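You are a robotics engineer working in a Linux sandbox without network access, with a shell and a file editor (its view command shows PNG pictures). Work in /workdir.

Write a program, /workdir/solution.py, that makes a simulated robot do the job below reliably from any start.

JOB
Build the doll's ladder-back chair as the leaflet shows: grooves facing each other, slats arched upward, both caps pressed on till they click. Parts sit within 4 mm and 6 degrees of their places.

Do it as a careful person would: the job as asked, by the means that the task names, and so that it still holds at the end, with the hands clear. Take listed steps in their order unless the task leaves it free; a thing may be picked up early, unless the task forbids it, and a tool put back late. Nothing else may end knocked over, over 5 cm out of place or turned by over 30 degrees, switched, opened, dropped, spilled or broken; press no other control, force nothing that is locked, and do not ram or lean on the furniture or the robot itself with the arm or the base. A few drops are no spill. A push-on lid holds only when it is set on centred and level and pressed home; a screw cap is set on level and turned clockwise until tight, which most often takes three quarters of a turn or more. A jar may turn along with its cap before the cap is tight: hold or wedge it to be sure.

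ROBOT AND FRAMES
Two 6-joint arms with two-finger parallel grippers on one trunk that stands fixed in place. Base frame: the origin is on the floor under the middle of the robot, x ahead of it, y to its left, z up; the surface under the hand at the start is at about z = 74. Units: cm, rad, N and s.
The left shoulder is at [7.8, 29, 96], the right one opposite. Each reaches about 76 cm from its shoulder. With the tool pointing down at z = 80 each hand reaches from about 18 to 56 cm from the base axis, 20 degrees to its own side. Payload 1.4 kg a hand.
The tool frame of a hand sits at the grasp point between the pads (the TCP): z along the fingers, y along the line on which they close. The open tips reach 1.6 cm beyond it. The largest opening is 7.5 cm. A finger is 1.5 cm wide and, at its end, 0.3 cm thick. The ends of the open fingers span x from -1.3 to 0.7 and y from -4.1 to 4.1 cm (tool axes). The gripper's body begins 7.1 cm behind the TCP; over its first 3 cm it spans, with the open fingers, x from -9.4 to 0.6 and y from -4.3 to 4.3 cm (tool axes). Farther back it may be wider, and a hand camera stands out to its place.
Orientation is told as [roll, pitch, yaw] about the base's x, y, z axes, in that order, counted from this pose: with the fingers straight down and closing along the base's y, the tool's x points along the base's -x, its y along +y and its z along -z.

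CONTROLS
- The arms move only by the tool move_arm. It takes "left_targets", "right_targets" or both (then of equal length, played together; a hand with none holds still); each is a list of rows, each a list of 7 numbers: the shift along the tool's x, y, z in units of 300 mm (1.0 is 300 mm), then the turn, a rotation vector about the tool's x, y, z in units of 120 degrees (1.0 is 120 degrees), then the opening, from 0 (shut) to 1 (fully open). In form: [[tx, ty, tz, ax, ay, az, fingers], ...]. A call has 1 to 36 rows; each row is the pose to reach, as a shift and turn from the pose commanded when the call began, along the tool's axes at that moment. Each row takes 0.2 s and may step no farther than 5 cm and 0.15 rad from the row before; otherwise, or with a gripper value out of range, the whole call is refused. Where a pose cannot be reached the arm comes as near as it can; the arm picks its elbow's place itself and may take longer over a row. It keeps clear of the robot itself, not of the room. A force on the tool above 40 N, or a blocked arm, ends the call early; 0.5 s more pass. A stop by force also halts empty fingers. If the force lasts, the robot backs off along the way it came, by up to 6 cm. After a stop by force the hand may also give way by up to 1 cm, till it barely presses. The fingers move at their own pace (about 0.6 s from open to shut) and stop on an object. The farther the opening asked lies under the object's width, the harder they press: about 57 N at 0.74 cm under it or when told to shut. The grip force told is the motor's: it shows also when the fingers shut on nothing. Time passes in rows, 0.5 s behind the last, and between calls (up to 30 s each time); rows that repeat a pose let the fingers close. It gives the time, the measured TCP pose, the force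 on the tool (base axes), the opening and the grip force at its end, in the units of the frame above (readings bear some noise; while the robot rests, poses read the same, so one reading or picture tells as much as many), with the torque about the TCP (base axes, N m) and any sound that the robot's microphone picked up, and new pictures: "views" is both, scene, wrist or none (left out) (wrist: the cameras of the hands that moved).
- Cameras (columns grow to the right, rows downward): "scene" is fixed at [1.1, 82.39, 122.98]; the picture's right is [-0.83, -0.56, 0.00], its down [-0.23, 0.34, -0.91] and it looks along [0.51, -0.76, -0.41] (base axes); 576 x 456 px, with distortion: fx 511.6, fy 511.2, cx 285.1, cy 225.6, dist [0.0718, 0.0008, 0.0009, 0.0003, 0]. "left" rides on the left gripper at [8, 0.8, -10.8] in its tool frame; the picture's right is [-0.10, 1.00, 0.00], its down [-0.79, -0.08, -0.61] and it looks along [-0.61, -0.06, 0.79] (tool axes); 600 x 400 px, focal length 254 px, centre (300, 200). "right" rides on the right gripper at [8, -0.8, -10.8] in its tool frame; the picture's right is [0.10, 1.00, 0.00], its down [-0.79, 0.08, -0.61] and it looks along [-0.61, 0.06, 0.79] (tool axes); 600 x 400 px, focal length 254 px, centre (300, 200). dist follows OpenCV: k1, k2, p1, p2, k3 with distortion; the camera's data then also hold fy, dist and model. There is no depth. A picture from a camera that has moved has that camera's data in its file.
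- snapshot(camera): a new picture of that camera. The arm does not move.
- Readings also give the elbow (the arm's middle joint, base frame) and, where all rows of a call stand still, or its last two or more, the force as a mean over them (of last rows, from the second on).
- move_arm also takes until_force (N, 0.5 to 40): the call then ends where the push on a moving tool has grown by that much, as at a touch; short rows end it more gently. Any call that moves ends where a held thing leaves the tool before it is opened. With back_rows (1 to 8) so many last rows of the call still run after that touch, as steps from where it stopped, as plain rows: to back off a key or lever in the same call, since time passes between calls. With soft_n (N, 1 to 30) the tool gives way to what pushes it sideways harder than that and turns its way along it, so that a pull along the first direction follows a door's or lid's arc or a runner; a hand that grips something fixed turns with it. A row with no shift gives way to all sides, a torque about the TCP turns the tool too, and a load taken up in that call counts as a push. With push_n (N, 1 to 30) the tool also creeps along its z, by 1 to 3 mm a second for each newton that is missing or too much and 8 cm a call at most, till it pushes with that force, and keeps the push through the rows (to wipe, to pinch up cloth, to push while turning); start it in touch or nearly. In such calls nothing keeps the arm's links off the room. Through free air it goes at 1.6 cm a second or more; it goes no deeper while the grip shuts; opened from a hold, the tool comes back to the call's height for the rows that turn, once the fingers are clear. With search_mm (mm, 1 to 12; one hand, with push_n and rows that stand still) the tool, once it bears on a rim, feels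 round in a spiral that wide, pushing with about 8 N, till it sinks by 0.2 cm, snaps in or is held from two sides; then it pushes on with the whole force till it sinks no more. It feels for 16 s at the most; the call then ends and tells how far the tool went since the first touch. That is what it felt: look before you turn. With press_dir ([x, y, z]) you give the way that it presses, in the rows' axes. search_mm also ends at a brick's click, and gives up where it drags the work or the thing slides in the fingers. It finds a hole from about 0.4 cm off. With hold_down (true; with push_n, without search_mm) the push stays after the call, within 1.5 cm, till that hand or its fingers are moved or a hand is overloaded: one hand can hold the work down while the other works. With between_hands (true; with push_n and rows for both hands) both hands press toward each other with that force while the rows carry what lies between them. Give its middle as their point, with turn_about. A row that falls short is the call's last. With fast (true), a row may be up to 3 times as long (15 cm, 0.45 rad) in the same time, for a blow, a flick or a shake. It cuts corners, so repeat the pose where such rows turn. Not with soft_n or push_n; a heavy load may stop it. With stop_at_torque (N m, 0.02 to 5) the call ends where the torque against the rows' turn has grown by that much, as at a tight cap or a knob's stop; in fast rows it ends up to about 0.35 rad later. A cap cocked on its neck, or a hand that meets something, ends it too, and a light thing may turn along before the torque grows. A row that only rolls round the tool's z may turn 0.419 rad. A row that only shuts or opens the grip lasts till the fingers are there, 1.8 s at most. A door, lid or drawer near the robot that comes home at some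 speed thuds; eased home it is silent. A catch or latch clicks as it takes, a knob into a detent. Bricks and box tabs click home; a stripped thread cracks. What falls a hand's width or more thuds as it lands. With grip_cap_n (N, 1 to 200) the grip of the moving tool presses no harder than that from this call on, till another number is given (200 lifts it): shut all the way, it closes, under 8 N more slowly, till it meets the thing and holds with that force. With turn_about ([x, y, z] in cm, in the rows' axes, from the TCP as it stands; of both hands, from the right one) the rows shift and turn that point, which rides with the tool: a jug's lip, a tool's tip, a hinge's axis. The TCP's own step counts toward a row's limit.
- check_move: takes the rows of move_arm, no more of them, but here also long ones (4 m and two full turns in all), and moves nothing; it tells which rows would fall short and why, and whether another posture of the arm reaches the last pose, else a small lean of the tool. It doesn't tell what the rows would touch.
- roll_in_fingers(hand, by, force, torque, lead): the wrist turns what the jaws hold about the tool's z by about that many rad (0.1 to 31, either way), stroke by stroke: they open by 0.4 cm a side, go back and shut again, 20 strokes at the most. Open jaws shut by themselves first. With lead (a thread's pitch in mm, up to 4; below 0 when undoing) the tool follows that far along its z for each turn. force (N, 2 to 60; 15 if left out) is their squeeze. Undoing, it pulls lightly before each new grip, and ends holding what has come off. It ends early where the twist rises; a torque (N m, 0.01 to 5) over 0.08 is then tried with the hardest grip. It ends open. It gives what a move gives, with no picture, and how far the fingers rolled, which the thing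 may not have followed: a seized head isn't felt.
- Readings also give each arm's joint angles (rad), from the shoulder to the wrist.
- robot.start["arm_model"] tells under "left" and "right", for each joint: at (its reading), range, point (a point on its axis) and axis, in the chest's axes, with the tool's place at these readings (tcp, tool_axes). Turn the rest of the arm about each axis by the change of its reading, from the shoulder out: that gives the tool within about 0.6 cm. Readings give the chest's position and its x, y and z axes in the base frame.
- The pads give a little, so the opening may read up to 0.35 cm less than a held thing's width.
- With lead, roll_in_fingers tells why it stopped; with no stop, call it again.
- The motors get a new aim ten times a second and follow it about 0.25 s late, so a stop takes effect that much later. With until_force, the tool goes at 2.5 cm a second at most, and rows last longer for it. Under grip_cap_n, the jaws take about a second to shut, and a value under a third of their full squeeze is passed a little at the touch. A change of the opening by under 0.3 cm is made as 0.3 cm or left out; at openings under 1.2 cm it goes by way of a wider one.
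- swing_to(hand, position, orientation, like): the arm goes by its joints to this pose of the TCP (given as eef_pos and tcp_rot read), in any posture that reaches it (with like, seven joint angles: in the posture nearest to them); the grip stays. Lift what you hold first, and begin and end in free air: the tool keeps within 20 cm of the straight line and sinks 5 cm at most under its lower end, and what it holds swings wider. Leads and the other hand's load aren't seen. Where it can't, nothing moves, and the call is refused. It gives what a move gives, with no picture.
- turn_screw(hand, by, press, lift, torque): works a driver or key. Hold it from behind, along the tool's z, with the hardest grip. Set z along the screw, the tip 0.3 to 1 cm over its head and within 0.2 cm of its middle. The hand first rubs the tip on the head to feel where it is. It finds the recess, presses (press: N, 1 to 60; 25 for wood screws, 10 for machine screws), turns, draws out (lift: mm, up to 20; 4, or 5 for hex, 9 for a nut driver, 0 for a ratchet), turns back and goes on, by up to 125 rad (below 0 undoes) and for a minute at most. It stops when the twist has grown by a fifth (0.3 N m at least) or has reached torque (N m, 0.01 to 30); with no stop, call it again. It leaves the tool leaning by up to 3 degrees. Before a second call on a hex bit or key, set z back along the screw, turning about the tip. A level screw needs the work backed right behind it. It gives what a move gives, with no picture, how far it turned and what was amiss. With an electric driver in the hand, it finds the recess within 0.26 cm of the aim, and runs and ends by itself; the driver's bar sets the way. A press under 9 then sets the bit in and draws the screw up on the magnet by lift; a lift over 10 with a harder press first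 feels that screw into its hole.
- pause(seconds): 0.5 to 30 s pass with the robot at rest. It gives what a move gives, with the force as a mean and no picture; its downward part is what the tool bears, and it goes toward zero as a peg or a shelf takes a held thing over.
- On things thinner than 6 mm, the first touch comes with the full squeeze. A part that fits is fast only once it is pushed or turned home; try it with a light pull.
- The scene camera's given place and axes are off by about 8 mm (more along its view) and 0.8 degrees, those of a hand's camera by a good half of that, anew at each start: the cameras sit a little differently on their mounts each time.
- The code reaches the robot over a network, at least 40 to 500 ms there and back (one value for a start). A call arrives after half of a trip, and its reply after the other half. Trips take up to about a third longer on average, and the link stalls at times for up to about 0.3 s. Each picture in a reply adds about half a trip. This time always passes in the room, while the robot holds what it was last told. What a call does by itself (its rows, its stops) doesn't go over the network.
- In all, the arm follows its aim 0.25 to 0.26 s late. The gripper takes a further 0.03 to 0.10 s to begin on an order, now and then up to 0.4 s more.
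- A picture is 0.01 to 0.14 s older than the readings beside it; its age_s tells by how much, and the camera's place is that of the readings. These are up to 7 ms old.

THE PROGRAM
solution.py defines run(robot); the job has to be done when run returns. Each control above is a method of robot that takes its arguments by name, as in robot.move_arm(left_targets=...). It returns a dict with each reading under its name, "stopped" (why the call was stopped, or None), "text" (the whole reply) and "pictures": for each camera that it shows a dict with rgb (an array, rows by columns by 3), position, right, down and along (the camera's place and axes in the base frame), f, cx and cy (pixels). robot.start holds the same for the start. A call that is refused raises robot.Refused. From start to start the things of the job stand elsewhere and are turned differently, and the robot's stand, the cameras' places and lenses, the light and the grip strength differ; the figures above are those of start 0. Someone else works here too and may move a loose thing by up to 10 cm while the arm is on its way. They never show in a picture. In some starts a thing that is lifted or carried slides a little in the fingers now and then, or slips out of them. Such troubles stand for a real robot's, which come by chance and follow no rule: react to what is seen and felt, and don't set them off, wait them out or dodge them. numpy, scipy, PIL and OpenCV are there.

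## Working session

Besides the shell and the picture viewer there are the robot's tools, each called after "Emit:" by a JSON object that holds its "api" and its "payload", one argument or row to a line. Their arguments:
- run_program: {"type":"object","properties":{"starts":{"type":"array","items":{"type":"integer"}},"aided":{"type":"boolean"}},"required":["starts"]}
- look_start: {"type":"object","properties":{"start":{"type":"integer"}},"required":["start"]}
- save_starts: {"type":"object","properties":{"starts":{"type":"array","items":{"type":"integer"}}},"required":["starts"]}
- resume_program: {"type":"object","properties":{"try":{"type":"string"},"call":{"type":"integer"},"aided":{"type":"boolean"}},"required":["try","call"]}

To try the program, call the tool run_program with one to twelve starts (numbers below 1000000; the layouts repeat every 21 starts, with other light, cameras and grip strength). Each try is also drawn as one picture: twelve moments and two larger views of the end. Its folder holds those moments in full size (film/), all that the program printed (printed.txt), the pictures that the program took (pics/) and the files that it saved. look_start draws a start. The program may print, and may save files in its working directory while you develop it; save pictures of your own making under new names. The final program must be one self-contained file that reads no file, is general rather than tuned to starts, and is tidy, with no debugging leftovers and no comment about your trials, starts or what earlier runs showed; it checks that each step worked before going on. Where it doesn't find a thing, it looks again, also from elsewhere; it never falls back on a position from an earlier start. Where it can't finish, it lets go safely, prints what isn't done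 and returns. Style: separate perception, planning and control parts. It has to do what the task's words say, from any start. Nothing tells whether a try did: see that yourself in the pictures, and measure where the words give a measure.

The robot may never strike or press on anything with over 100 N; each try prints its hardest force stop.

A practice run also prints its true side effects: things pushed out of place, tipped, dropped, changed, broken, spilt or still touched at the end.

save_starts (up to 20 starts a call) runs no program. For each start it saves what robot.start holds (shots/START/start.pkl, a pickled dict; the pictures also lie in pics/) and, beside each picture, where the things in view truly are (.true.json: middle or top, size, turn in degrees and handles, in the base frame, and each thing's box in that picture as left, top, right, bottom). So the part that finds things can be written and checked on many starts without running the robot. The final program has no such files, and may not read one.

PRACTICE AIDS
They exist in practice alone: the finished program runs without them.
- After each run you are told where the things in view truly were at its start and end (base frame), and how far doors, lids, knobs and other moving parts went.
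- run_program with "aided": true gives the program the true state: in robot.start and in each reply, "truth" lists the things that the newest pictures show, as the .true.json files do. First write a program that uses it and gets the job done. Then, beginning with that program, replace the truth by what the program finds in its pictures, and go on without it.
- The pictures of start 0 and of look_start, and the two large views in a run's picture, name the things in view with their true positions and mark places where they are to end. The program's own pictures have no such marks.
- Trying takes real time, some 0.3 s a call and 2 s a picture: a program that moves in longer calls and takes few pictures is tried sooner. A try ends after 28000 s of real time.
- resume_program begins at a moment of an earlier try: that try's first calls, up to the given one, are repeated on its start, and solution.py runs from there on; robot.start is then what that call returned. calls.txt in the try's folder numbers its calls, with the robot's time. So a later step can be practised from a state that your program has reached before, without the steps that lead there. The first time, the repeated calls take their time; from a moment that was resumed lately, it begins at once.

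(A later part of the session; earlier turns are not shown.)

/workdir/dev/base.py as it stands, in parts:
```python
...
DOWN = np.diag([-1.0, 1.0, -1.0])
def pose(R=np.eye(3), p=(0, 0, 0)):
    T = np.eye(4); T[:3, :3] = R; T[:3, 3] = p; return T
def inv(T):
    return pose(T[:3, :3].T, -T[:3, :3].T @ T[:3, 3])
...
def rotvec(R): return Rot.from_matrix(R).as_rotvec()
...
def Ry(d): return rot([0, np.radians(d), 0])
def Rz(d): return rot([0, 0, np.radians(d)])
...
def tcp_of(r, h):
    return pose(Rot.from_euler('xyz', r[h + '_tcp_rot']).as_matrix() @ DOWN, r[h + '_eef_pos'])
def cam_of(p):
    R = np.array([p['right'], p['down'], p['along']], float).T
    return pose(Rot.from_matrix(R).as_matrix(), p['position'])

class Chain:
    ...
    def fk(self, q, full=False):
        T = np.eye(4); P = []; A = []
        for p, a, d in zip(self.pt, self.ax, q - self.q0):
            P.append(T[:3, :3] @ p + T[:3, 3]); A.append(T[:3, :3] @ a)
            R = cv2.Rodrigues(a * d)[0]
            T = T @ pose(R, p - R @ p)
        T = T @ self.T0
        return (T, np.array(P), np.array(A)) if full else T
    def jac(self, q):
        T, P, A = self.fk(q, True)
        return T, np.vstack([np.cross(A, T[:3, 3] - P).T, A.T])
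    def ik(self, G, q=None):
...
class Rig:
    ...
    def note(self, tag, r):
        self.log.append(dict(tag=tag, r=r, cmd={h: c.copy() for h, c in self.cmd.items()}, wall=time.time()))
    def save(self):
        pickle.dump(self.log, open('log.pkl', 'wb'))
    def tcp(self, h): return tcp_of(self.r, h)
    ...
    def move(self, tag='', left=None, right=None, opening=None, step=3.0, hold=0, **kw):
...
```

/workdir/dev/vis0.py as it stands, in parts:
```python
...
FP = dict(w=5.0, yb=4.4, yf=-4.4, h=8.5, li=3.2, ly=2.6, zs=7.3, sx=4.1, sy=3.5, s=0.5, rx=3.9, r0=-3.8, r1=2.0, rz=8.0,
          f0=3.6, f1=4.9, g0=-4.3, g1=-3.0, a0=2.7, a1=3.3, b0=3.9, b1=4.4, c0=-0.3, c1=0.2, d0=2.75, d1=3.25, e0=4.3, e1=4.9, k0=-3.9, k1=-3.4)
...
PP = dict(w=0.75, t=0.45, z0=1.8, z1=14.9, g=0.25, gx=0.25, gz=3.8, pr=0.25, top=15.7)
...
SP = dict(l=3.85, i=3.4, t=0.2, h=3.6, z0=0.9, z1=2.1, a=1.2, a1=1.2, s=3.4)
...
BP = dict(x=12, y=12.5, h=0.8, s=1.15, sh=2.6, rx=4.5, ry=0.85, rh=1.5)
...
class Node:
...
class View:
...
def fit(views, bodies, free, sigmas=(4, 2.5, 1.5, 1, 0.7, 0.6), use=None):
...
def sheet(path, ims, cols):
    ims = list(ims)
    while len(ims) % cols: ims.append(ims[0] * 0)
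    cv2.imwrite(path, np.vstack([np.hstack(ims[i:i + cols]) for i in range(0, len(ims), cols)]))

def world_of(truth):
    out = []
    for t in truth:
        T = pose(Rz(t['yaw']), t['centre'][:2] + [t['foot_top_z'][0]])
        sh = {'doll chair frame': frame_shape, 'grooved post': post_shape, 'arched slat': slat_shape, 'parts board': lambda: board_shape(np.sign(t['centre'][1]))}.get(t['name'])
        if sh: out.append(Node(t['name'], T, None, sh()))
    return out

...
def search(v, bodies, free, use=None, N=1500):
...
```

View /workdir/tmp/a.png

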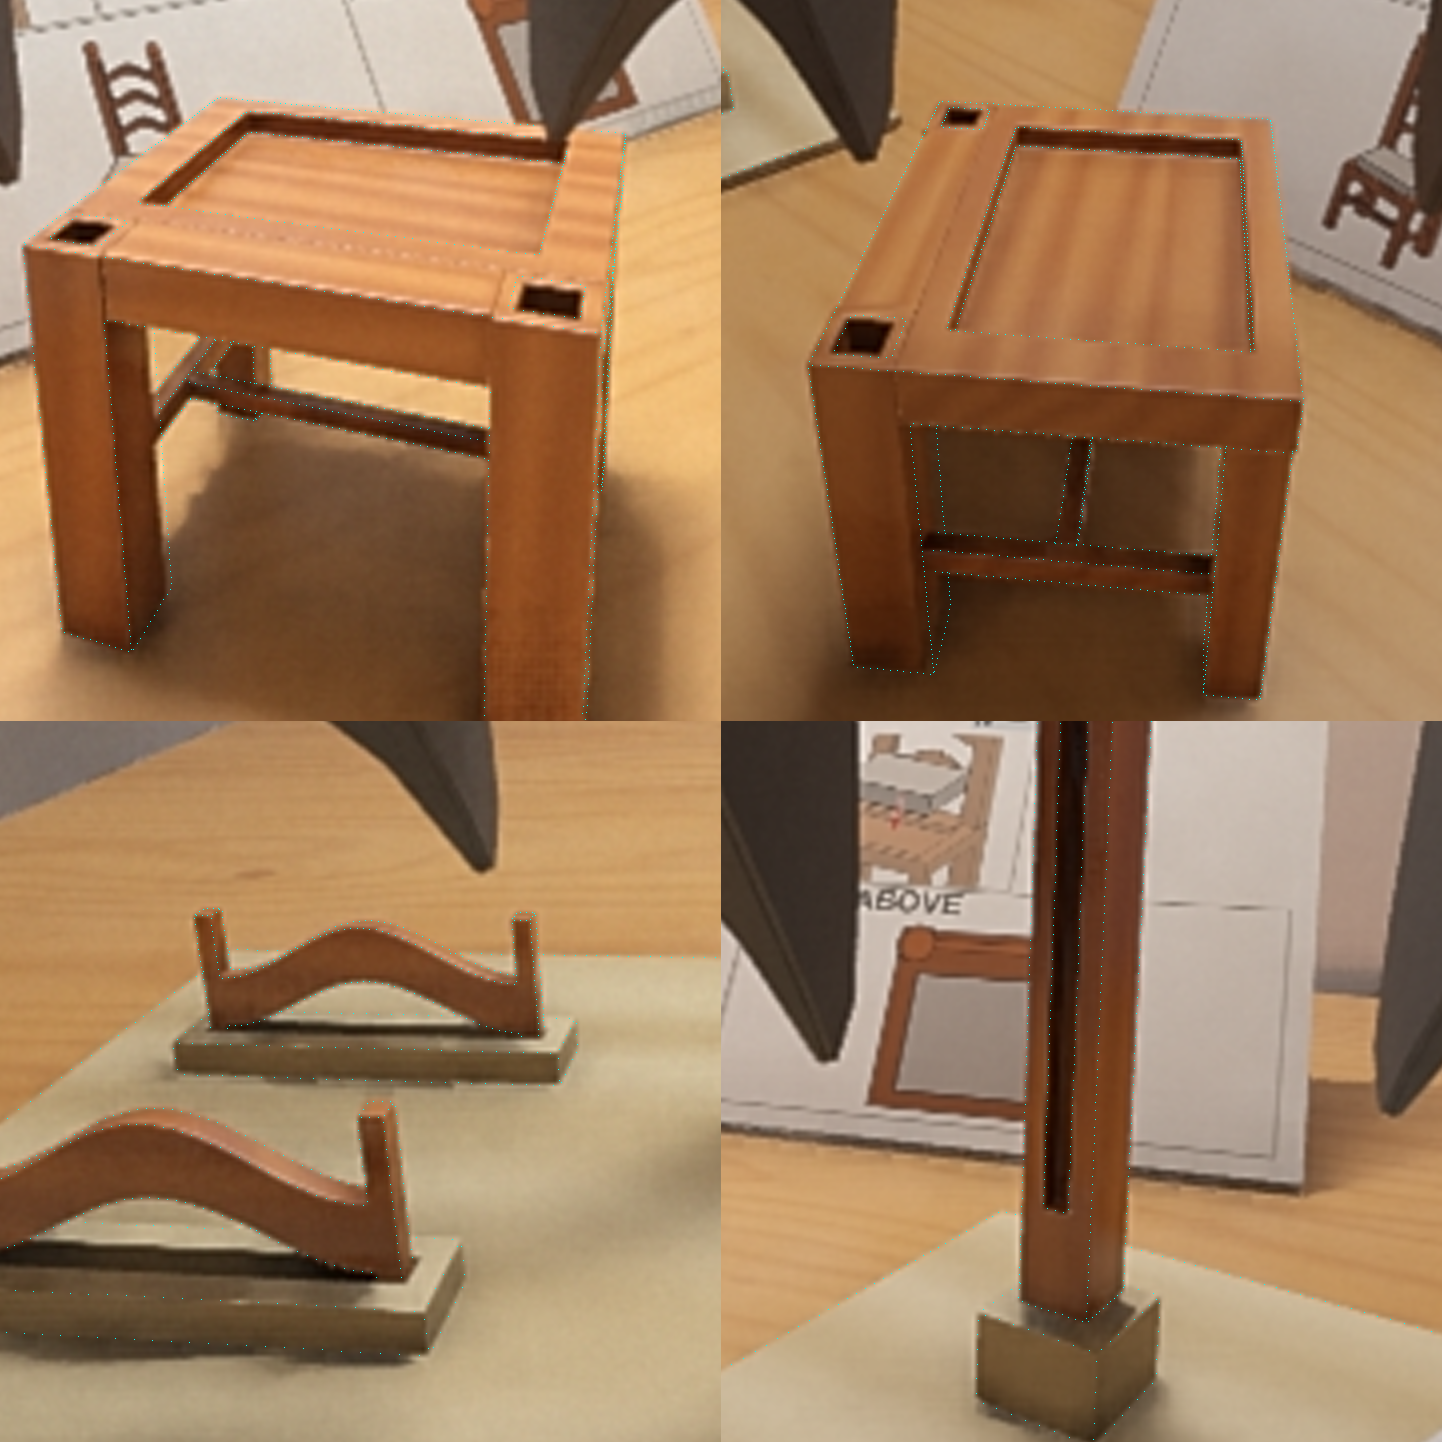

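```bash
cd /workdir && cat > dev/e2.py <<'EOF'

def aim(g, h, p, pitch, dyaw=0.0):
    s = g.chain[h].pt[0]
    yaw = np.degrees(np.arctan2(p[1] - s[1], p[0] - s[0])) + dyaw
    return pose(Rz(yaw) @ Ry(-pitch) @ DOWN, p)

def play(g, tag, paths, **kw):
    for h, P in paths.items():
        rows = []
        for T in P:
            d = inv(g.cmd[h]) @ T
            rows.append([float(x) for x in np.r_[d[:3, 3] / 30, rotvec(d[:3, :3]) / np.radians(120), g.open[h]]])
        kw[h + '_targets'] = rows
    g.r = g.robot.move_arm(**kw)
    for h, P in paths.items(): g.cmd[h] = P[-1].copy()
    g.note(tag, g.r)
    if g.r['stopped']: print(tag, g.r['stopped'])

def run(robot):
    g = Rig(robot)
    for h in g.cmd: g.cmd[h][:3, :3] = DOWN
    H = ('left', 'right')
    rng = np.random.default_rng(0)
    try:
        g.move('a', left=aim(g, 'left', (38, 12, 95), 35), right=aim(g, 'right', (38, -10, 93), 45), views='wrist')
        for o in (0.6, 0.25, 0.0):
            g.move('open', left=g.cmd['left'], right=g.cmd['right'], opening=o, hold=4, views='wrist')
        q0 = {h: g.chain[h].ik(g.cmd[h])[0] for h in H}
        for k in list(range(1, 16)) + list(range(14, -16, -1)) + list(range(-14, 1)):
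            play(g, 'stair', {h: [g.chain[h].fk(q0[h] + k * np.array([.001, .001, .001, .002, .002, .002]))] for h in H})
        for rep in range(3):
            for k in range(6):
                amp = np.array([.012, .02, .02, .02, .02, .02]) * (0.7, 1, 1.5)[rep]
                dq = rng.normal(size=6) * 0.004
                play(g, 'dither%d' % rep, {h: [g.chain[h].fk(q0[h] + dq + amp * (-1) ** i * (1 - i / 11)) for i in range(12)] for h in H})
        g.r = robot.pause(seconds=5); g.note('pause', g.r)
        g.move('b', left=aim(g, 'left', (38, 15, 78), 35), right=aim(g, 'right', (36, -3, 81), 40, 25), views='wrist')
        T = g.cmd['left'].copy()
        for dz in (1, 2, 2.5, 3, 3.5, 4, 4.5, 5, 5.5, 6, 5, 4, 3, 2, 0):
            G = T.copy(); G[2, 3] -= dz
            play(g, 'press', {'left': [G]}, views='wrist' if dz in (2, 4, 6) else 'none')
        G = T.copy(); G[2, 3] -= 5
        g.move('until', left=G, step=0.4, until_force=4); print(g.r['text'])
        g.move('up', left=pose(g.cmd['left'][:3, :3], g.cmd['left'][:3, 3] + [0, 0, 1]))
        R = g.cmd['left'][:3, :3]
        play(g, 'push', {'left': [g.cmd['left']] * 20}, push_n=15, press_dir=[float(x) for x in R.T @ [0, 0, -1]]); print(g.r['text'])
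        g.r = robot.pause(seconds=1); g.note('pause', g.r)
        g.move('up', left=pose(g.cmd['left'][:3, :3], g.cmd['left'][:3, 3] + [0, 0, 4]))
    finally:
        g.save()
EOF
cat dev/base.py dev/e2.py > solution.py
```

```text
(no output)
```

Emit:
{"api": "run_program", "payload": {
  "starts": [0,6],
  "aided": true
}}

```text
start 0: the program crashed; ended at 101 s after 77 calls; force stops 0; side effects: none; picture: runs/004_start0/film.png
truly, at the start (base frame, cm): doll chair frame middle [51.3, 9.6, 78.2], turned 40.0 degrees; grooved post middle [52.6, 34.6, 82.6], turned 176.0 degrees; grooved post middle [52.1, -18.8, 82.6], turned 167.0 degrees; arched slat middle [40.4, 46.5, 76.6], turned -94.0 degrees; arched slat middle [47.3, 46.0, 76.6], turned -94.0 degrees; arched slat middle [54.3, 45.5, 76.6], turned -94.0 degrees; seat pad middle [46.9, -26.3, 75.7], turned 148.0 degrees; post cap middle [30.9, 40.5, 75.2], turned 72.0 degrees; post cap middle [35.0, -18.3, 76.0], turned -107.0 degrees; parts board middle [44.9, -23.3, 75.3], turned -103.0 degrees; parts board middle [47.0, 41.0, 75.3], turned -94.0 degrees
truly, at the end (base frame, cm): doll chair frame middle [51.3, 9.6, 78.2], turned 40.0 degrees; grooved post middle [52.6, 34.6, 82.6], turned 176.0 degrees; grooved post middle [52.1, -18.8, 82.6], turned 167.0 degrees; arched slat middle [40.4, 46.5, 76.6], turned -94.0 degrees; arched slat middle [47.3, 46.0, 76.6], turned -94.0 degrees; arched slat middle [54.3, 45.5, 76.6], turned -94.0 degrees; seat pad middle [46.9, -26.3, 75.7], turned 148.0 degrees; post cap middle [30.9, 40.5, 75.2], turned 72.0 degrees; post cap middle [35.0, -18.3, 76.0], turned -107.0 degrees; parts board middle [44.9, -23.3, 75.3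], turned -103.0 degrees; parts board middle [47.0, 41.0, 75.3], turned -94.0 degrees; leaflet middle [73.3, -0.2, 87.3], turned -84.0 degrees
a left t 2.2 err [-0.05 -0.1  -0.25] [-0.1  0.6  0.2] F [1.1, -0.4, 1.3] w 7.5 None
a right t 2.2 err [ 0.21  0.15 -0.22] [ 0.4  0.2 -0.5] F [0.7, 0.6, 0.2] w 7.5 None
open left t 4.3 err [-0.02 -0.09 -0.24] [ 0.   0.6 -0. ] F [0.2, -1.2, 0.3] w 4.49 None
open right t 4.3 err [ 0.16  0.15 -0.17] [ 0.5  0.2 -0.4] F [1.4, 0.4, 0.6] w 4.49 None
open left t 6.4 err [-0.03 -0.1  -0.24] [ 0.   0.6 -0. ] F [0.1, -1.0, -0.6] w 1.9 None
open right t 6.4 err [ 0.15  0.15 -0.18] [ 0.4  0.3 -0.4] F [0.4, -0.3, 0.3] w 1.9 None
open left t 8.5 err [-0.01 -0.07 -0.24] [ 0.   0.6 -0. ] F [0.2, -0.7, -1.3] w 0.0 None
open right t 8.5 err [ 0.14  0.15 -0.18] [ 0.4  0.3 -0.4] F [0.6, -0.2, 0.4] w 0.0 None
Traceback (most recent call last):
  File "solution.py", line 124, in run
    play(g, 'dither%d' % rep, {h: [g.chain[h].fk(q0[h] + dq + amp * (-1) ** i * (1 - i / 11)) for i in range(12)] for h in H})
    ~~~~^^^^^^^^^^^^^^^^^^^^^^^^^^^^^^^^^^^^^^^^^^^^^^^^^^^^^^^^^^^^^^^^^^^^^^^^^^^^^^^^^^^^^^^^^^^^^^^^^^^^^^^^^^^^^^^^^^^^^^
  File "solution.py", line 103, in play
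    g.r = g.robot.move_arm(**kw)
          ~~~~~~~~~~~~~~~~^^^^^^
Refused: row 2 steps farther than a row can; nothing moved

start 6: the program crashed; ended at 113 s after 77 calls; force stops 0; side effects: none; picture: runs/004_start6/film.png
truly, at the start (base frame, cm): doll chair frame middle [55.0, 12.2, 78.2], turned -96.0 degrees; grooved post middle [52.1, 31.9, 82.6], turned -180.0 degrees; grooved post middle [52.0, -13.0, 82.6], turned -178.0 degrees; arched slat middle [39.1, 42.8, 76.6], turned -90.0 degrees; arched slat middle [46.1, 42.8, 76.6], turned -90.0 degrees; arched slat middle [53.1, 42.9, 76.6], turned -90.0 degrees; seat pad middle [42.2, -30.3, 75.7], turned -115.0 degrees; post cap middle [30.6, 37.3, 75.2], turned 114.0 degrees; post cap middle [36.4, -17.9, 76.0], turned -48.0 degrees; parts board middle [46.2, -19.2, 75.3], turned -88.0 degrees; parts board middle [46.1, 37.8, 75.3], turned -90.0 degrees
truly, at the end (base frame, cm): doll chair frame middle [55.0, 12.2, 78.2], turned -96.0 degrees; grooved post middle [52.1, 31.9, 82.6], turned -180.0 degrees; grooved post middle [52.0, -13.0, 82.6], turned -178.0 degrees; arched slat middle [39.1, 42.8, 76.6], turned -90.0 degrees; arched slat middle [46.1, 42.8, 76.6], turned -90.0 degrees; arched slat middle [53.1, 42.9, 76.6], turned -90.0 degrees; seat pad middle [42.2, -30.3, 75.7], turned -115.0 degrees; post cap middle [30.6, 37.3, 75.2], turned 114.0 degrees; post cap middle [36.4, -17.9, 76.0], turned -48.0 degrees; parts board middle [46.2, -19.2, 75.3], turned -88.0 degrees; parts board middle [46.1, 37.8, 75.3], turned -90.0 degrees; leaflet middle [74.5, 3.3, 87.3], turned -97.0 degrees
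a left t 2.3 err [-0.06  0.15 -0.22] [0.8 0.6 0.4] F [0.4, 1.3, 1.2] w 7.5 None
a right t 2.3 err [0.04 0.14 0.01] [-0.2  0.1 -0.3] F [0.3, 1.5, 0.7] w 7.5 None
open left t 4.7 err [-0.07  0.15 -0.22] [0.8 0.7 0.4] F [0.9, -0.5, -0.3] w 4.51 None
open right t 4.7 err [ 0.02  0.13 -0.02] [-0.   0.2 -0. ] F [-0.9, 0.1, 0.3] w 4.51 None
open left t 7.1 err [-0.08  0.14 -0.22] [0.6 0.8 0.4] F [0.6, 0.1, -0.1] w 1.9 None
open right t 7.1 err [-0.02  0.08 -0.16] [-0.2  0.1 -0.1] F [0.8, 0.0, 0.5] w 1.9 None
open left t 9.5 err [-0.11  0.11 -0.2 ] [0.7 0.7 0.2] F [1.0, -1.4, 0.7] w 0.0 None
open right t 9.5 err [-0.01  0.06 -0.16] [-0.1  0.2 -0.1] F [0.4, 0.3, 0.9] w 0.0 None
Traceback (most recent call last):
  File "solution.py", line 124, in run
    play(g, 'dither%d' % rep, {h: [g.chain[h].fk(q0[h] + dq + amp * (-1) ** i * (1 - i / 11)) for i in range(12)] for h in H})
    ~~~~^^^^^^^^^^^^^^^^^^^^^^^^^^^^^^^^^^^^^^^^^^^^^^^^^^^^^^^^^^^^^^^^^^^^^^^^^^^^^^^^^^^^^^^^^^^^^^^^^^^^^^^^^^^^^^^^^^^^^^
  File "solution.py", line 103, in play
    g.r = g.robot.move_arm(**kw)
          ~~~~~~~~~~~~~~~~^^^^^^
Refused: row 2 steps farther than a row can; nothing moved
```

```bash
cd /workdir/dev && cat > plot.py <<'EOF'
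import numpy as np, cv2
COL=[(200,0,0),(0,0,220),(0,150,0),(0,140,220),(160,0,160),(0,0,0)]
def plot(series,title='',w=300,h=220,lines=True):
    im=np.full((h,w,3),255,np.uint8)
    X=np.concatenate([s[0] for s in series]);Y=np.concatenate([s[1] for s in series])
    x0,x1,y0,y1=X.min(),X.max()+1e-9,Y.min(),Y.max()+1e-9
    f=lambda x,y:np.c_[10+(np.asarray(x)-x0)/(x1-x0)*(w-20),h-18-(np.asarray(y)-y0)/(y1-y0)*(h-36)].astype(np.int32)
    if y0<0<y1: cv2.polylines(im,[f([x0,x1],[0,0])],False,(200,200,200))
    for k,(x,y) in enumerate(series):
        p=f(x,y)
        if lines: cv2.polylines(im,[p],False,COL[k%6],1,cv2.LINE_AA)
        for a in p: cv2.circle(im,tuple(map(int,a)),1,COL[k%6],-1)
    cv2.putText(im,f'{title} y {y0:.3g}..{y1:.3g}',(4,12),0,.42,(0,0,0)); cv2.putText(im,f'x {x0:.3g}..{x1:.3g}',(4,h-4),0,.42,(0,0,0))
    im[0]=0;im[:,0]=0
    return im
EOF
cat > t5.py <<'EOF'
from vis0 import *
from plot import *
ims=[]
for s in (0,6):
  log=pickle.load(open(f'../runs/004_start{s}/log.pkl','rb'))
  for h in ('left','right'):
    c=Chain(log[0]['r'],h)
    L=[l for l in log if l['tag']=='stair']
    qc=np.array([c.ik(l['cmd'][h])[0] for l in L]); q=np.array([np.array(l['r'][h+'_joint angles'])[c.J] for l in L]); qi=np.array([c.ik(tcp_of(l['r'],h))[0] for l in L])
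    for j in range(6): ims.append(plot([((qc-qc[-1])[:,j]*1e3,(q-qc[-1])[:,j]*1e3),((qc-qc[-1])[:,j]*1e3,(qi-qc[-1])[:,j]*1e3)],f'{s}{h}{j}'))
    for tag in ('dither0','dither1'):
        L=[l for l in log if l['tag']==tag]
        e=np.array([tcp_of(l['r'],h)[:3,3]-l['cmd'][h][:3,3] for l in L]); 
        eq=np.array([np.array(l['r'][h+'_joint angles'])[c.J]-c.ik(l['cmd'][h])[0] for l in L])*1e3
        print(s,h,tag,e.mean(0),e.std(0),eq.mean(0),eq.std(0),np.mean([l['r'][h+'_contact_force'] for l in L],0))
sheet('../tmp/a.png',ims,6)
EOF
python3 t5.py
```

```text
0 left dither0 [ 0.03 -0.1   0.01] [0.07 0.06 0.09] [ -3.21   1.24   0.18  -3.67 -11.     1.19] [2.23 2.51 2.56 2.07 2.67 1.95] [ 0.1   0.17 -0.3 ]
0 left dither1 [ 0.02 -0.06 -0.06] [0.04 0.05 0.13] [ -4.34   2.25   2.15  -4.76 -13.    -0.39] [0.96 3.5  3.92 2.86 1.55 0.76] [-0.02  0.13  0.12]
0 right dither0 [-0.09  0.01 -0.07] [0.08 0.06 0.05] [-2.29 -3.41  8.84 -9.24 -8.61  2.86] [1.49 2.63 1.5  6.17 3.19 2.04] [-0.82 -0.32  0.17]
0 right dither1 [-0.03  0.07  0.01] [0.05 0.05 0.11] [-2.08 -2.74  5.31 -7.33 -7.94  4.44] [2.41 2.62 3.97 4.76 2.84 2.26] [ 0.08  0.03 -0.03]
6 left dither0 [-0.09  0.1  -0.21] [0.06 0.05 0.05] [ 1.25  5.41 -2.32  8.11  4.09 -3.06] [1.17 1.42 0.94 1.55 2.27 1.1 ] [-0.23  0.23 -0.3 ]
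6 left dither1 [-0.06  0.04 -0.17] [0.06 0.04 0.04] [ 1.45  5.75 -3.02  6.86  3.92 -1.65] [0.95 1.68 2.4  1.99 1.29 0.98] [-0.27  0.57 -0.32]
6 right dither0 [ 0.   -0.01 -0.01] [0.05 0.07 0.06] [ 1.21 -1.86  3.81 -5.82  1.39 -2.03] [1.04 1.25 1.73 2.66 1.14 0.76] [-0.08 -0.33  0.17]
6 right dither1 [ 0.03 -0.01 -0.02] [0.04 0.05 0.08] [ 0.91 -0.85  3.94 -7.73  2.89 -1.62] [1.29 0.99 1.85 2.17 1.49 1.13] [-0.42 -0.15  0.05]
```

View /workdir/tmp/a.png

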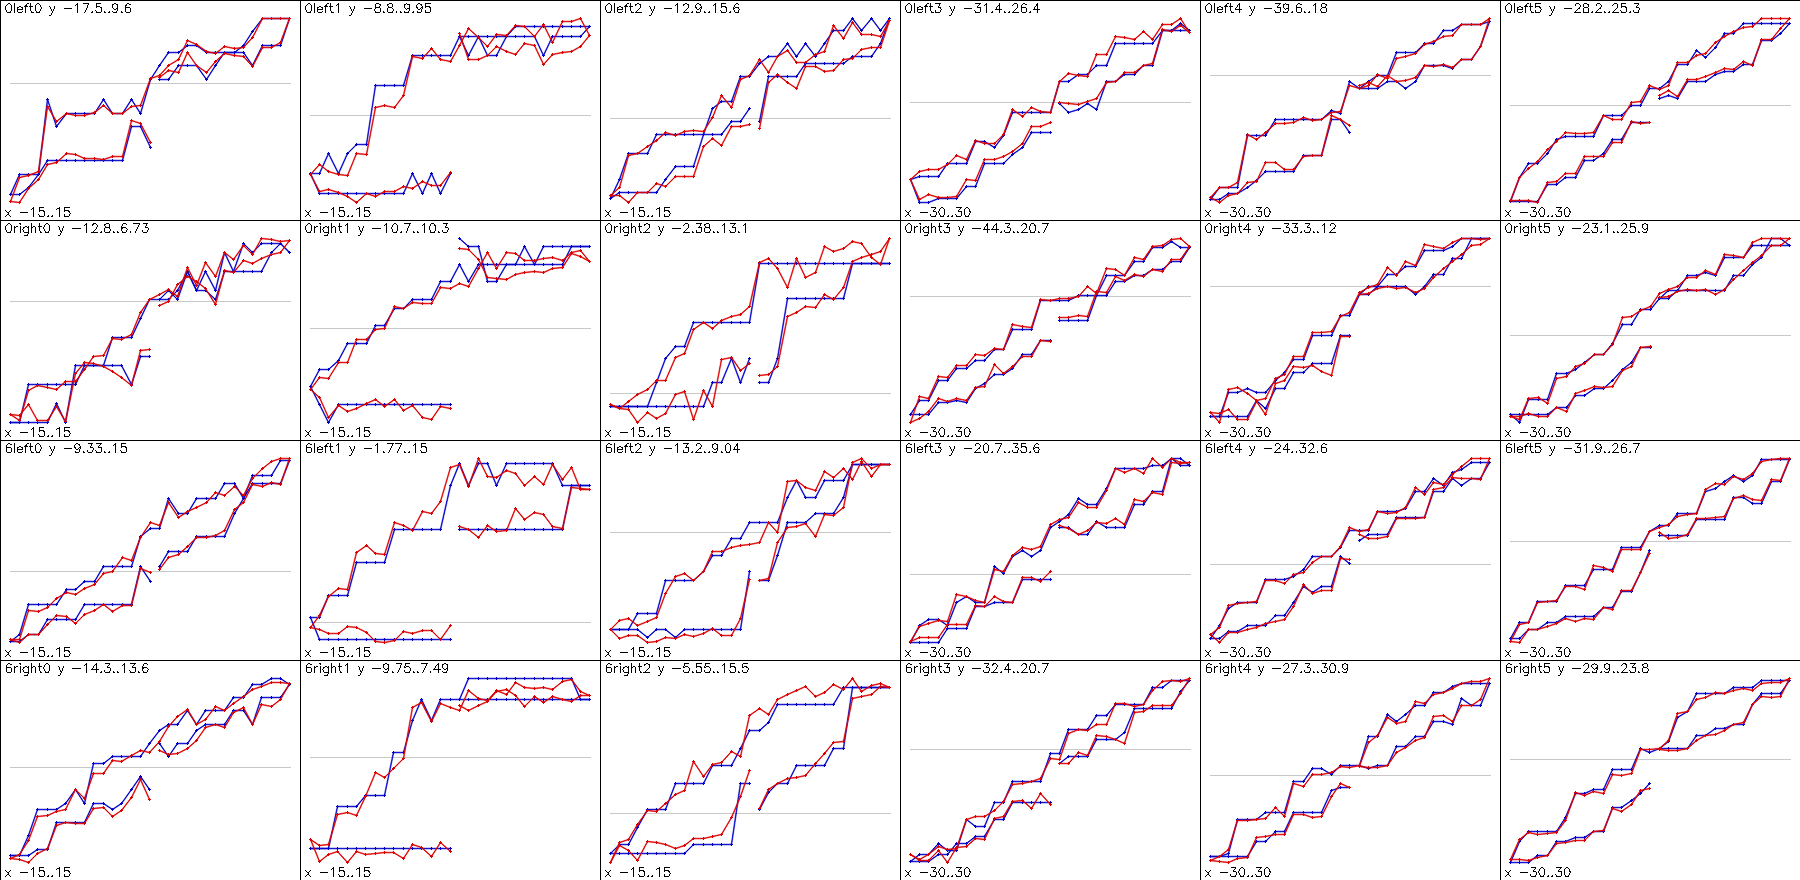

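```bash
cd /workdir/dev && cat > t6.py <<'EOF'
from vis0 import *
from plot import *
ims=[]
for s in (0,6):
  log=pickle.load(open(f'../runs/004_start{s}/log.pkl','rb'))
  for h in ('left','right'):
    c=Chain(log[0]['r'],h)
    L=[l for l in log if l['tag']=='stair']
    qc=np.array([c.ik(l['cmd'][h])[0] for l in L]); q=np.array([np.array(l['r'][h+'_joint angles'])[c.J] for l in L])
    tau=np.array([(c.jac(a)[1]*np.array([.01]*3+[1]*3)[:,None]).T@np.r_[l['r'][h+'_contact_force'],l['r'][h+'_wrist_torque']] for a,l in zip(q,L)])
    for j in range(6):
        e=(q-qc)[:,j]; k=np.polyfit(e,tau[:,j],1); print(s,h,j,'k %.1f'%k[0],'corr %.2f'%np.corrcoef(e,tau[:,j])[0,1],'res %.3f'%(tau[:,j]-np.polyval(k,e)).std(), 'tau sd %.2f'%tau[:,j].std())
EOF
python3 t6.py; cd ..; cat > dev/e3.py <<'EOF'

FP.update({'w': 5.0, 'yb': 4.37, 'yf': -4.37, 'h': 8.5, 'li': 3.41, 'ly': 2.62, 'zs': 7.26, 'sx': 4.15, 'sy': 3.49, 's': 0.53, 'rx': 3.85, 'r0': -3.57, 'r1': 2.15, 'rz': 7.94, 'f0': 3.81, 'f1': 4.9, 'g0': -4.31, 'g1': -3.12, 'a0': 2.64, 'a1': 3.29, 'b0': 4.09, 'b1': 4.51, 'c0': -0.33, 'c1': 0.1, 'd0': 2.77, 'd1': 3.17, 'e0': 4.05, 'e1': 4.7, 'k0': -3.92, 'k1': -3.45})
PP.update({'w': 0.74, 't': 0.48, 'z0': 1.9, 'z1': 14.87, 'g': 0.26, 'gx': 0.33, 'gz': 3.87})
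SP.update({'l': 3.84, 'i': 3.43, 't': 0.2, 'h': 3.58, 'z0': 0.9, 'z1': 2.08, 'a': 1.17, 'a1': 1.27, 's': 3.42})
BP.update({'h': 0.78, 's': 1.27, 'sh': 2.56, 'rx': 4.39, 'ry': 0.73, 'rh': 1.56})

def aim(g, h, p, pitch, dyaw=0.0):
    s = g.chain[h].pt[0]
    yaw = np.degrees(np.arctan2(p[1] - s[1], p[0] - s[0])) + dyaw
    return pose(Rz(yaw) @ Ry(-pitch) @ DOWN, p)
def tool(p, yaw, pitch): return pose(Rz(yaw) @ Ry(-pitch) @ DOWN, p)
def up(T, dz): return pose(T[:3, :3], T[:3, 3] + [0, 0, dz])
def back(T, d): return T @ pose(p=(0, 0, -d))

def play(g, tag, paths, **kw):
    for h, P in paths.items():
        rows = []
        for T in P:
            d = inv(g.cmd[h]) @ T
            rows.append([float(x) for x in np.r_[d[:3, 3] / 30, rotvec(d[:3, :3]) / np.radians(120), g.open[h]]])
        kw[h + '_targets'] = rows
    g.r = g.robot.move_arm(**kw)
    for h, P in paths.items(): g.cmd[h] = P[-1].copy()
    g.note(tag, g.r)
    if g.r['stopped']: print(tag, g.r['stopped'])

def run(robot):
    g = Rig(robot)
    for h in g.cmd: g.cmd[h][:3, :3] = DOWN
    H = ('left', 'right')
    bodies = world_of(robot.start['truth'])
    def err(h):
        p = g.r['pictures'][h]; hand = Node('h', g.tcp(h)); v = View(p, Node('c', inv(hand.T) @ cam_of(p), hand))
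        im = cv2.GaussianBlur(v.img, (0, 0), 1); m = (im.max(2) < 90) & (im[..., 0] - im[..., 2] < 25)
        v.mask = cv2.dilate(cv2.morphologyEx(m.astype(np.uint8), cv2.MORPH_OPEN, np.ones((9, 9))), np.ones((7, 7))) > 0
        search(v, bodies, {hand: [.7, .7, .7, 2, 2, 2]}); fit([v], bodies, {hand: [.6, .6, .6, 3, 3, 3]}, (2, 1.5, 1, .7))
        return inv(hand.T) @ g.tcp(h)
    try:
        g.move('b', left=aim(g, 'left', (38, 15, 78), 35), right=aim(g, 'right', (35, -3, 82), 40, 25), opening=0, views='wrist')
        T = g.cmd['left'].copy()
        for dz in (1, 2, 2.5, 3, 3.5, 4, 4.5, 5, 5.5, 6, 7, 6, 5, 4, 3, 2, 0):
            play(g, 'press', {'left': [up(T, -dz)]}, views='wrist' if dz in (2, 4, 7) else 'none')
        g.move('until', left=up(T, -7), step=0.4, until_force=4); print(g.r['text'][:300])
        g.move('hold', left=g.cmd['left'])
        g.move('up', left=up(g.cmd['left'], 1))
        R = g.cmd['left'][:3, :3]
        play(g, 'push', {'left': [g.cmd['left']] * 20}, push_n=15, press_dir=[float(x) for x in R.T @ [0, 0, -1]]); print(g.r['text'])
        g.r = robot.pause(seconds=1); g.note('pause', g.r)
        g.move('hold', left=g.cmd['left'])
        g.move('up', left=up(g.cmd['left'], 10))
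        g.cmd['left'] = g.tcp('left')
        GP = tool((52.1, -18.8, 84), -13, 45)
        GS = tool((40.4, 46.5, 78.2), -94, 30)
        g.move('c', left=tool((34, 36, 96), -45, 20), right=tool((38, -16, 90), 0, 40), opening=1)
        g.move('d', left=up(back(GS, 3), 4), right=back(GP, 5), views='wrist')
        E = {h: err(h) for h in H}
        g.move('e', left=GS @ E['left'], right=GP @ E['right'], opening=0.4, step=1, views='wrist')
        g.move('shut', left=g.cmd['left'], right=g.cmd['right'], opening=0, hold=4, views='wrist')
        g.move('lift', left=up(g.cmd['left'], 6), right=up(g.cmd['right'], 6), step=0.6, views='wrist')
        g.move('f', left=tool((33, 30, 98), -60, 35), right=tool((36, -16, 98), 30, 45))
        g.move('g', left=tool((35, 3, 93), -60, 50), right=tool((38, -4, 97), 50, 45), views='wrist')
        g.move('g2', left=tool((37, 2, 92), -50, 50), right=tool((32, -2.5, 97), 50, 45), views='wrist')
        g.move('g3', left=tool((36, 8, 93), -20, 40), right=tool((32, -6, 97), 65, 45), views='wrist')
        g.move('g4', left=tool((36, 8, 100), -70, 50), right=tool((40, -10, 96), 15, 45), views='wrist')
    finally:
        g.save()
EOF
(cat dev/base.py; tail -n +2 dev/vis0.py; cat dev/e3.py) > solution.py
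```

```text
0 left 0 k 8.5 corr 0.19 res 0.158 tau sd 0.16
0 left 1 k 17.6 corr 0.44 res 0.179 tau sd 0.20
0 left 2 k 36.9 corr 0.34 res 0.308 tau sd 0.33
0 left 3 k 8.4 corr 0.21 res 0.189 tau sd 0.19
0 left 4 k -0.6 corr -0.05 res 0.076 tau sd 0.08
0 left 5 k 1.7 corr 0.26 res 0.032 tau sd 0.03
0 right 0 k 5.9 corr 0.09 res 0.201 tau sd 0.20
0 right 1 k 20.2 corr 0.46 res 0.196 tau sd 0.22
0 right 2 k 4.3 corr 0.06 res 0.335 tau sd 0.34
0 right 3 k 13.7 corr 0.35 res 0.167 tau sd 0.18
0 right 4 k -1.2 corr -0.06 res 0.091 tau sd 0.09
0 right 5 k 2.2 corr 0.31 res 0.030 tau sd 0.03
6 left 0 k 10.4 corr 0.19 res 0.164 tau sd 0.17
6 left 1 k 15.2 corr 0.46 res 0.167 tau sd 0.19
6 left 2 k 27.0 corr 0.36 res 0.246 tau sd 0.26
6 left 3 k 13.0 corr 0.43 res 0.141 tau sd 0.16
6 left 4 k -2.8 corr -0.15 res 0.075 tau sd 0.08
6 left 5 k 2.6 corr 0.39 res 0.030 tau sd 0.03
6 right 0 k 9.9 corr 0.15 res 0.164 tau sd 0.17
6 right 1 k 13.5 corr 0.32 res 0.198 tau sd 0.21
6 right 2 k 17.2 corr 0.23 res 0.314 tau sd 0.32
6 right 3 k 11.1 corr 0.24 res 0.168 tau sd 0.17
6 right 4 k 1.4 corr 0.09 res 0.077 tau sd 0.08
6 right 5 k 2.0 corr 0.33 res 0.030 tau sd 0.03
```

Emit:
{"api": "run_program", "payload": {
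  "starts": [0],
  "aided": true
}}

```text
start 0: the program ran to its end; ended at 59 s after 35 calls; force stops 1, the hardest at 46 N; side effects: dollchair post1 is still touched; picture: runs/005_start0/film.png
truly, at the start (base frame, cm): doll chair frame middle [51.3, 9.6, 78.2], turned 40.0 degrees; grooved post middle [52.6, 34.6, 82.6], turned 176.0 degrees; grooved post middle [52.1, -18.8, 82.6], turned 167.0 degrees; arched slat middle [40.4, 46.5, 76.6], turned -94.0 degrees; arched slat middle [47.3, 46.0, 76.6], turned -94.0 degrees; arched slat middle [54.3, 45.5, 76.6], turned -94.0 degrees; seat pad middle [46.9, -26.3, 75.7], turned 148.0 degrees; post cap middle [30.9, 40.5, 75.2], turned 72.0 degrees; post cap middle [35.0, -18.3, 76.0], turned -107.0 degrees; parts board middle [44.9, -23.3, 75.3], turned -103.0 degrees; parts board middle [47.0, 41.0, 75.3], turned -94.0 degrees
truly, at the end (base frame, cm): doll chair frame middle [51.3, 9.6, 78.2], turned 40.0 degrees; grooved post middle [52.6, 34.6, 82.6], turned 176.0 degrees; grooved post middle [39.9, -10.3, 93.4], turned -164.0 degrees; arched slat middle [40.4, 46.5, 76.6], turned -94.0 degrees; arched slat middle [47.3, 46.0, 76.6], turned -94.0 degrees; arched slat middle [54.3, 45.5, 76.6], turned -94.0 degrees; seat pad middle [46.8, -26.3, 75.7], turned 148.0 degrees; post cap middle [30.9, 40.5, 75.2], turned 72.0 degrees; post cap middle [34.9, -18.3, 76.0], turned -107.0 degrees; parts board middle [44.8, -23.3, 75.3], turned -103.0 degrees; leaflet middle [73.3, -0.2, 87.3], turned -84.0 degrees
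 2.464, -0.408, 1.567, 0.014]
left_elbow: [18.0, 24.21, 119.8]
right_eef_pos: [35.41, -2.92, 82.43]
right_tcp_rot: [-0.009, -0.714, 1.178]
right_contact_force: [0.3, -0.5, 0.5]
right_mean force: [-0.05, 0.03, 0.05]
right_wrist_torque: [-0.02, 0.0, 0.01]
right_width: 0.0
right_grasp_force: 40.3
right_joint angles: [0.653, 0.321, 0.0, 2.243, -0.07, 1.243, -0.412]
right_elbow: [14.19, -23.72, 121.01]
left joints allow a turn about the tool's z of: [2.094, -2.094]
chest position: [-0.03, 0.02, 96.01]
chest axes: [[1.0, 0.0, 0.0004], [0.0, 1.0, 0.0], [-0.0004, 0.0, 1.0]]
stops so far: 1, the hardest at 46 N
hold left t 32.1 err [ 0.03  0.   -1.09] [-0.2 -0.5  0.1] F [-7.9, 3.0, 15.5] w 0.0 None
up left t 33.6 err [-0.43  0.19 -2.84] [ 0.4  0.8 -0.1] F [0.3, -0.5, 0.6] w 0.0 None
c left t 36.3 err [-0.14 -0.2   0.4 ] [ 0.2 -0.5  0.5] F [-0.7, -1.0, -0.8] w 7.5 None
c right t 36.3 err [-0.09  0.13 -0.3 ] [ 0.5  0.1 -0. ] F [0.4, 1.0, -1.7] w 7.43 None
d left t 38.4 err [-0.96 -2.49  2.88] [ 2.  -0.1  9.8] F [-1.6, -1.8, -0.8] w 7.5 None
d right t 38.4 err [-1.56  0.26  0.69] [0.7 0.5 1.6] F [-2.6, 0.3, -0.9] w 7.43 None
e left t 41.7 err [-0.49 -2.09  3.17] [ 2.1 -0.9  9.8] F [-0.2, 0.1, 0.1] w 3.05 None
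e right t 41.7 err [-1.53  0.21  0.86] [0.7 0.3 0.6] F [-1.4, -0.2, 1.0] w 2.97 None
shut left t 44.0 err [-0.58 -2.12  3.05] [ 1.9 -0.6  9.6] F [-0.6, -0.9, 0.2] w 0.0 None
shut right t 44.0 err [-1.32  0.35  1.02] [ 1.3 -0.2  1.1] F [-0.6, 0.6, 0.4] w 1.41 None
lift left t 47.1 err [-0.98 -2.46  2.04] [1.3 0.8 9.7] F [-0.8, 0.0, -1.1] w 0.0 None
lift right t 47.1 err [-1.52  0.22 -0.33] [0.8 0.9 1.1] F [0.4, -0.4, -1.4] w 1.41 None
f left t 49.6 err [ 2.09 -3.65  1.69] [2.  0.4 9.5] F [0.8, 0.5, -0.1] w 0.0 None
f right t 49.6 err [-1.   -0.43  0.83] [ 0.8 -0.1  0.3] F [2.0, 0.9, 0.5] w 1.41 None
g left t 52.3 err [ 6.32 -2.71  1.14] [2.2 0.5 9.6] F [-2.0, 0.8, -0.3] w 0.0 None
g right t 52.3 err [-1.51 -0.54  0.69] [0.4 0.3 0. ] F [-0.2, -0.2, 0.6] w 1.41 None
g2 left t 53.8 err [ 6.54 -2.39  1.1 ] [2.3 0.4 9.3] F [-1.7, 1.7, 0.4] w 0.0 None
g2 right t 53.8 err [-1.13 -0.26  0.88] [0.4 0.3 1.2] F [1.9, 1.2, 1.1] w 1.41 None
g3 left t 55.7 err [ 5.67 -2.69  0.55] [2.3 0.9 9.2] F [-0.3, 0.8, -0.9] w 0.0 None
g3 right t 55.7 err [-1.28 -0.1   0.96] [ 1.1 -0.2  0.6] F [1.0, 0.5, 0.1] w 1.41 None
g4 left t 58.3 err [ 5.64 -3.22  0.91] [2.2 0.5 9.9] F [-1.6, 0.0, -2.2] w 0.0 None
g4 right t 58.3 err [-1.54 -0.17  0.79] [0.5 0.2 1.7] F [-1.2, -0.5, -1.8] w 1.41 None
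```

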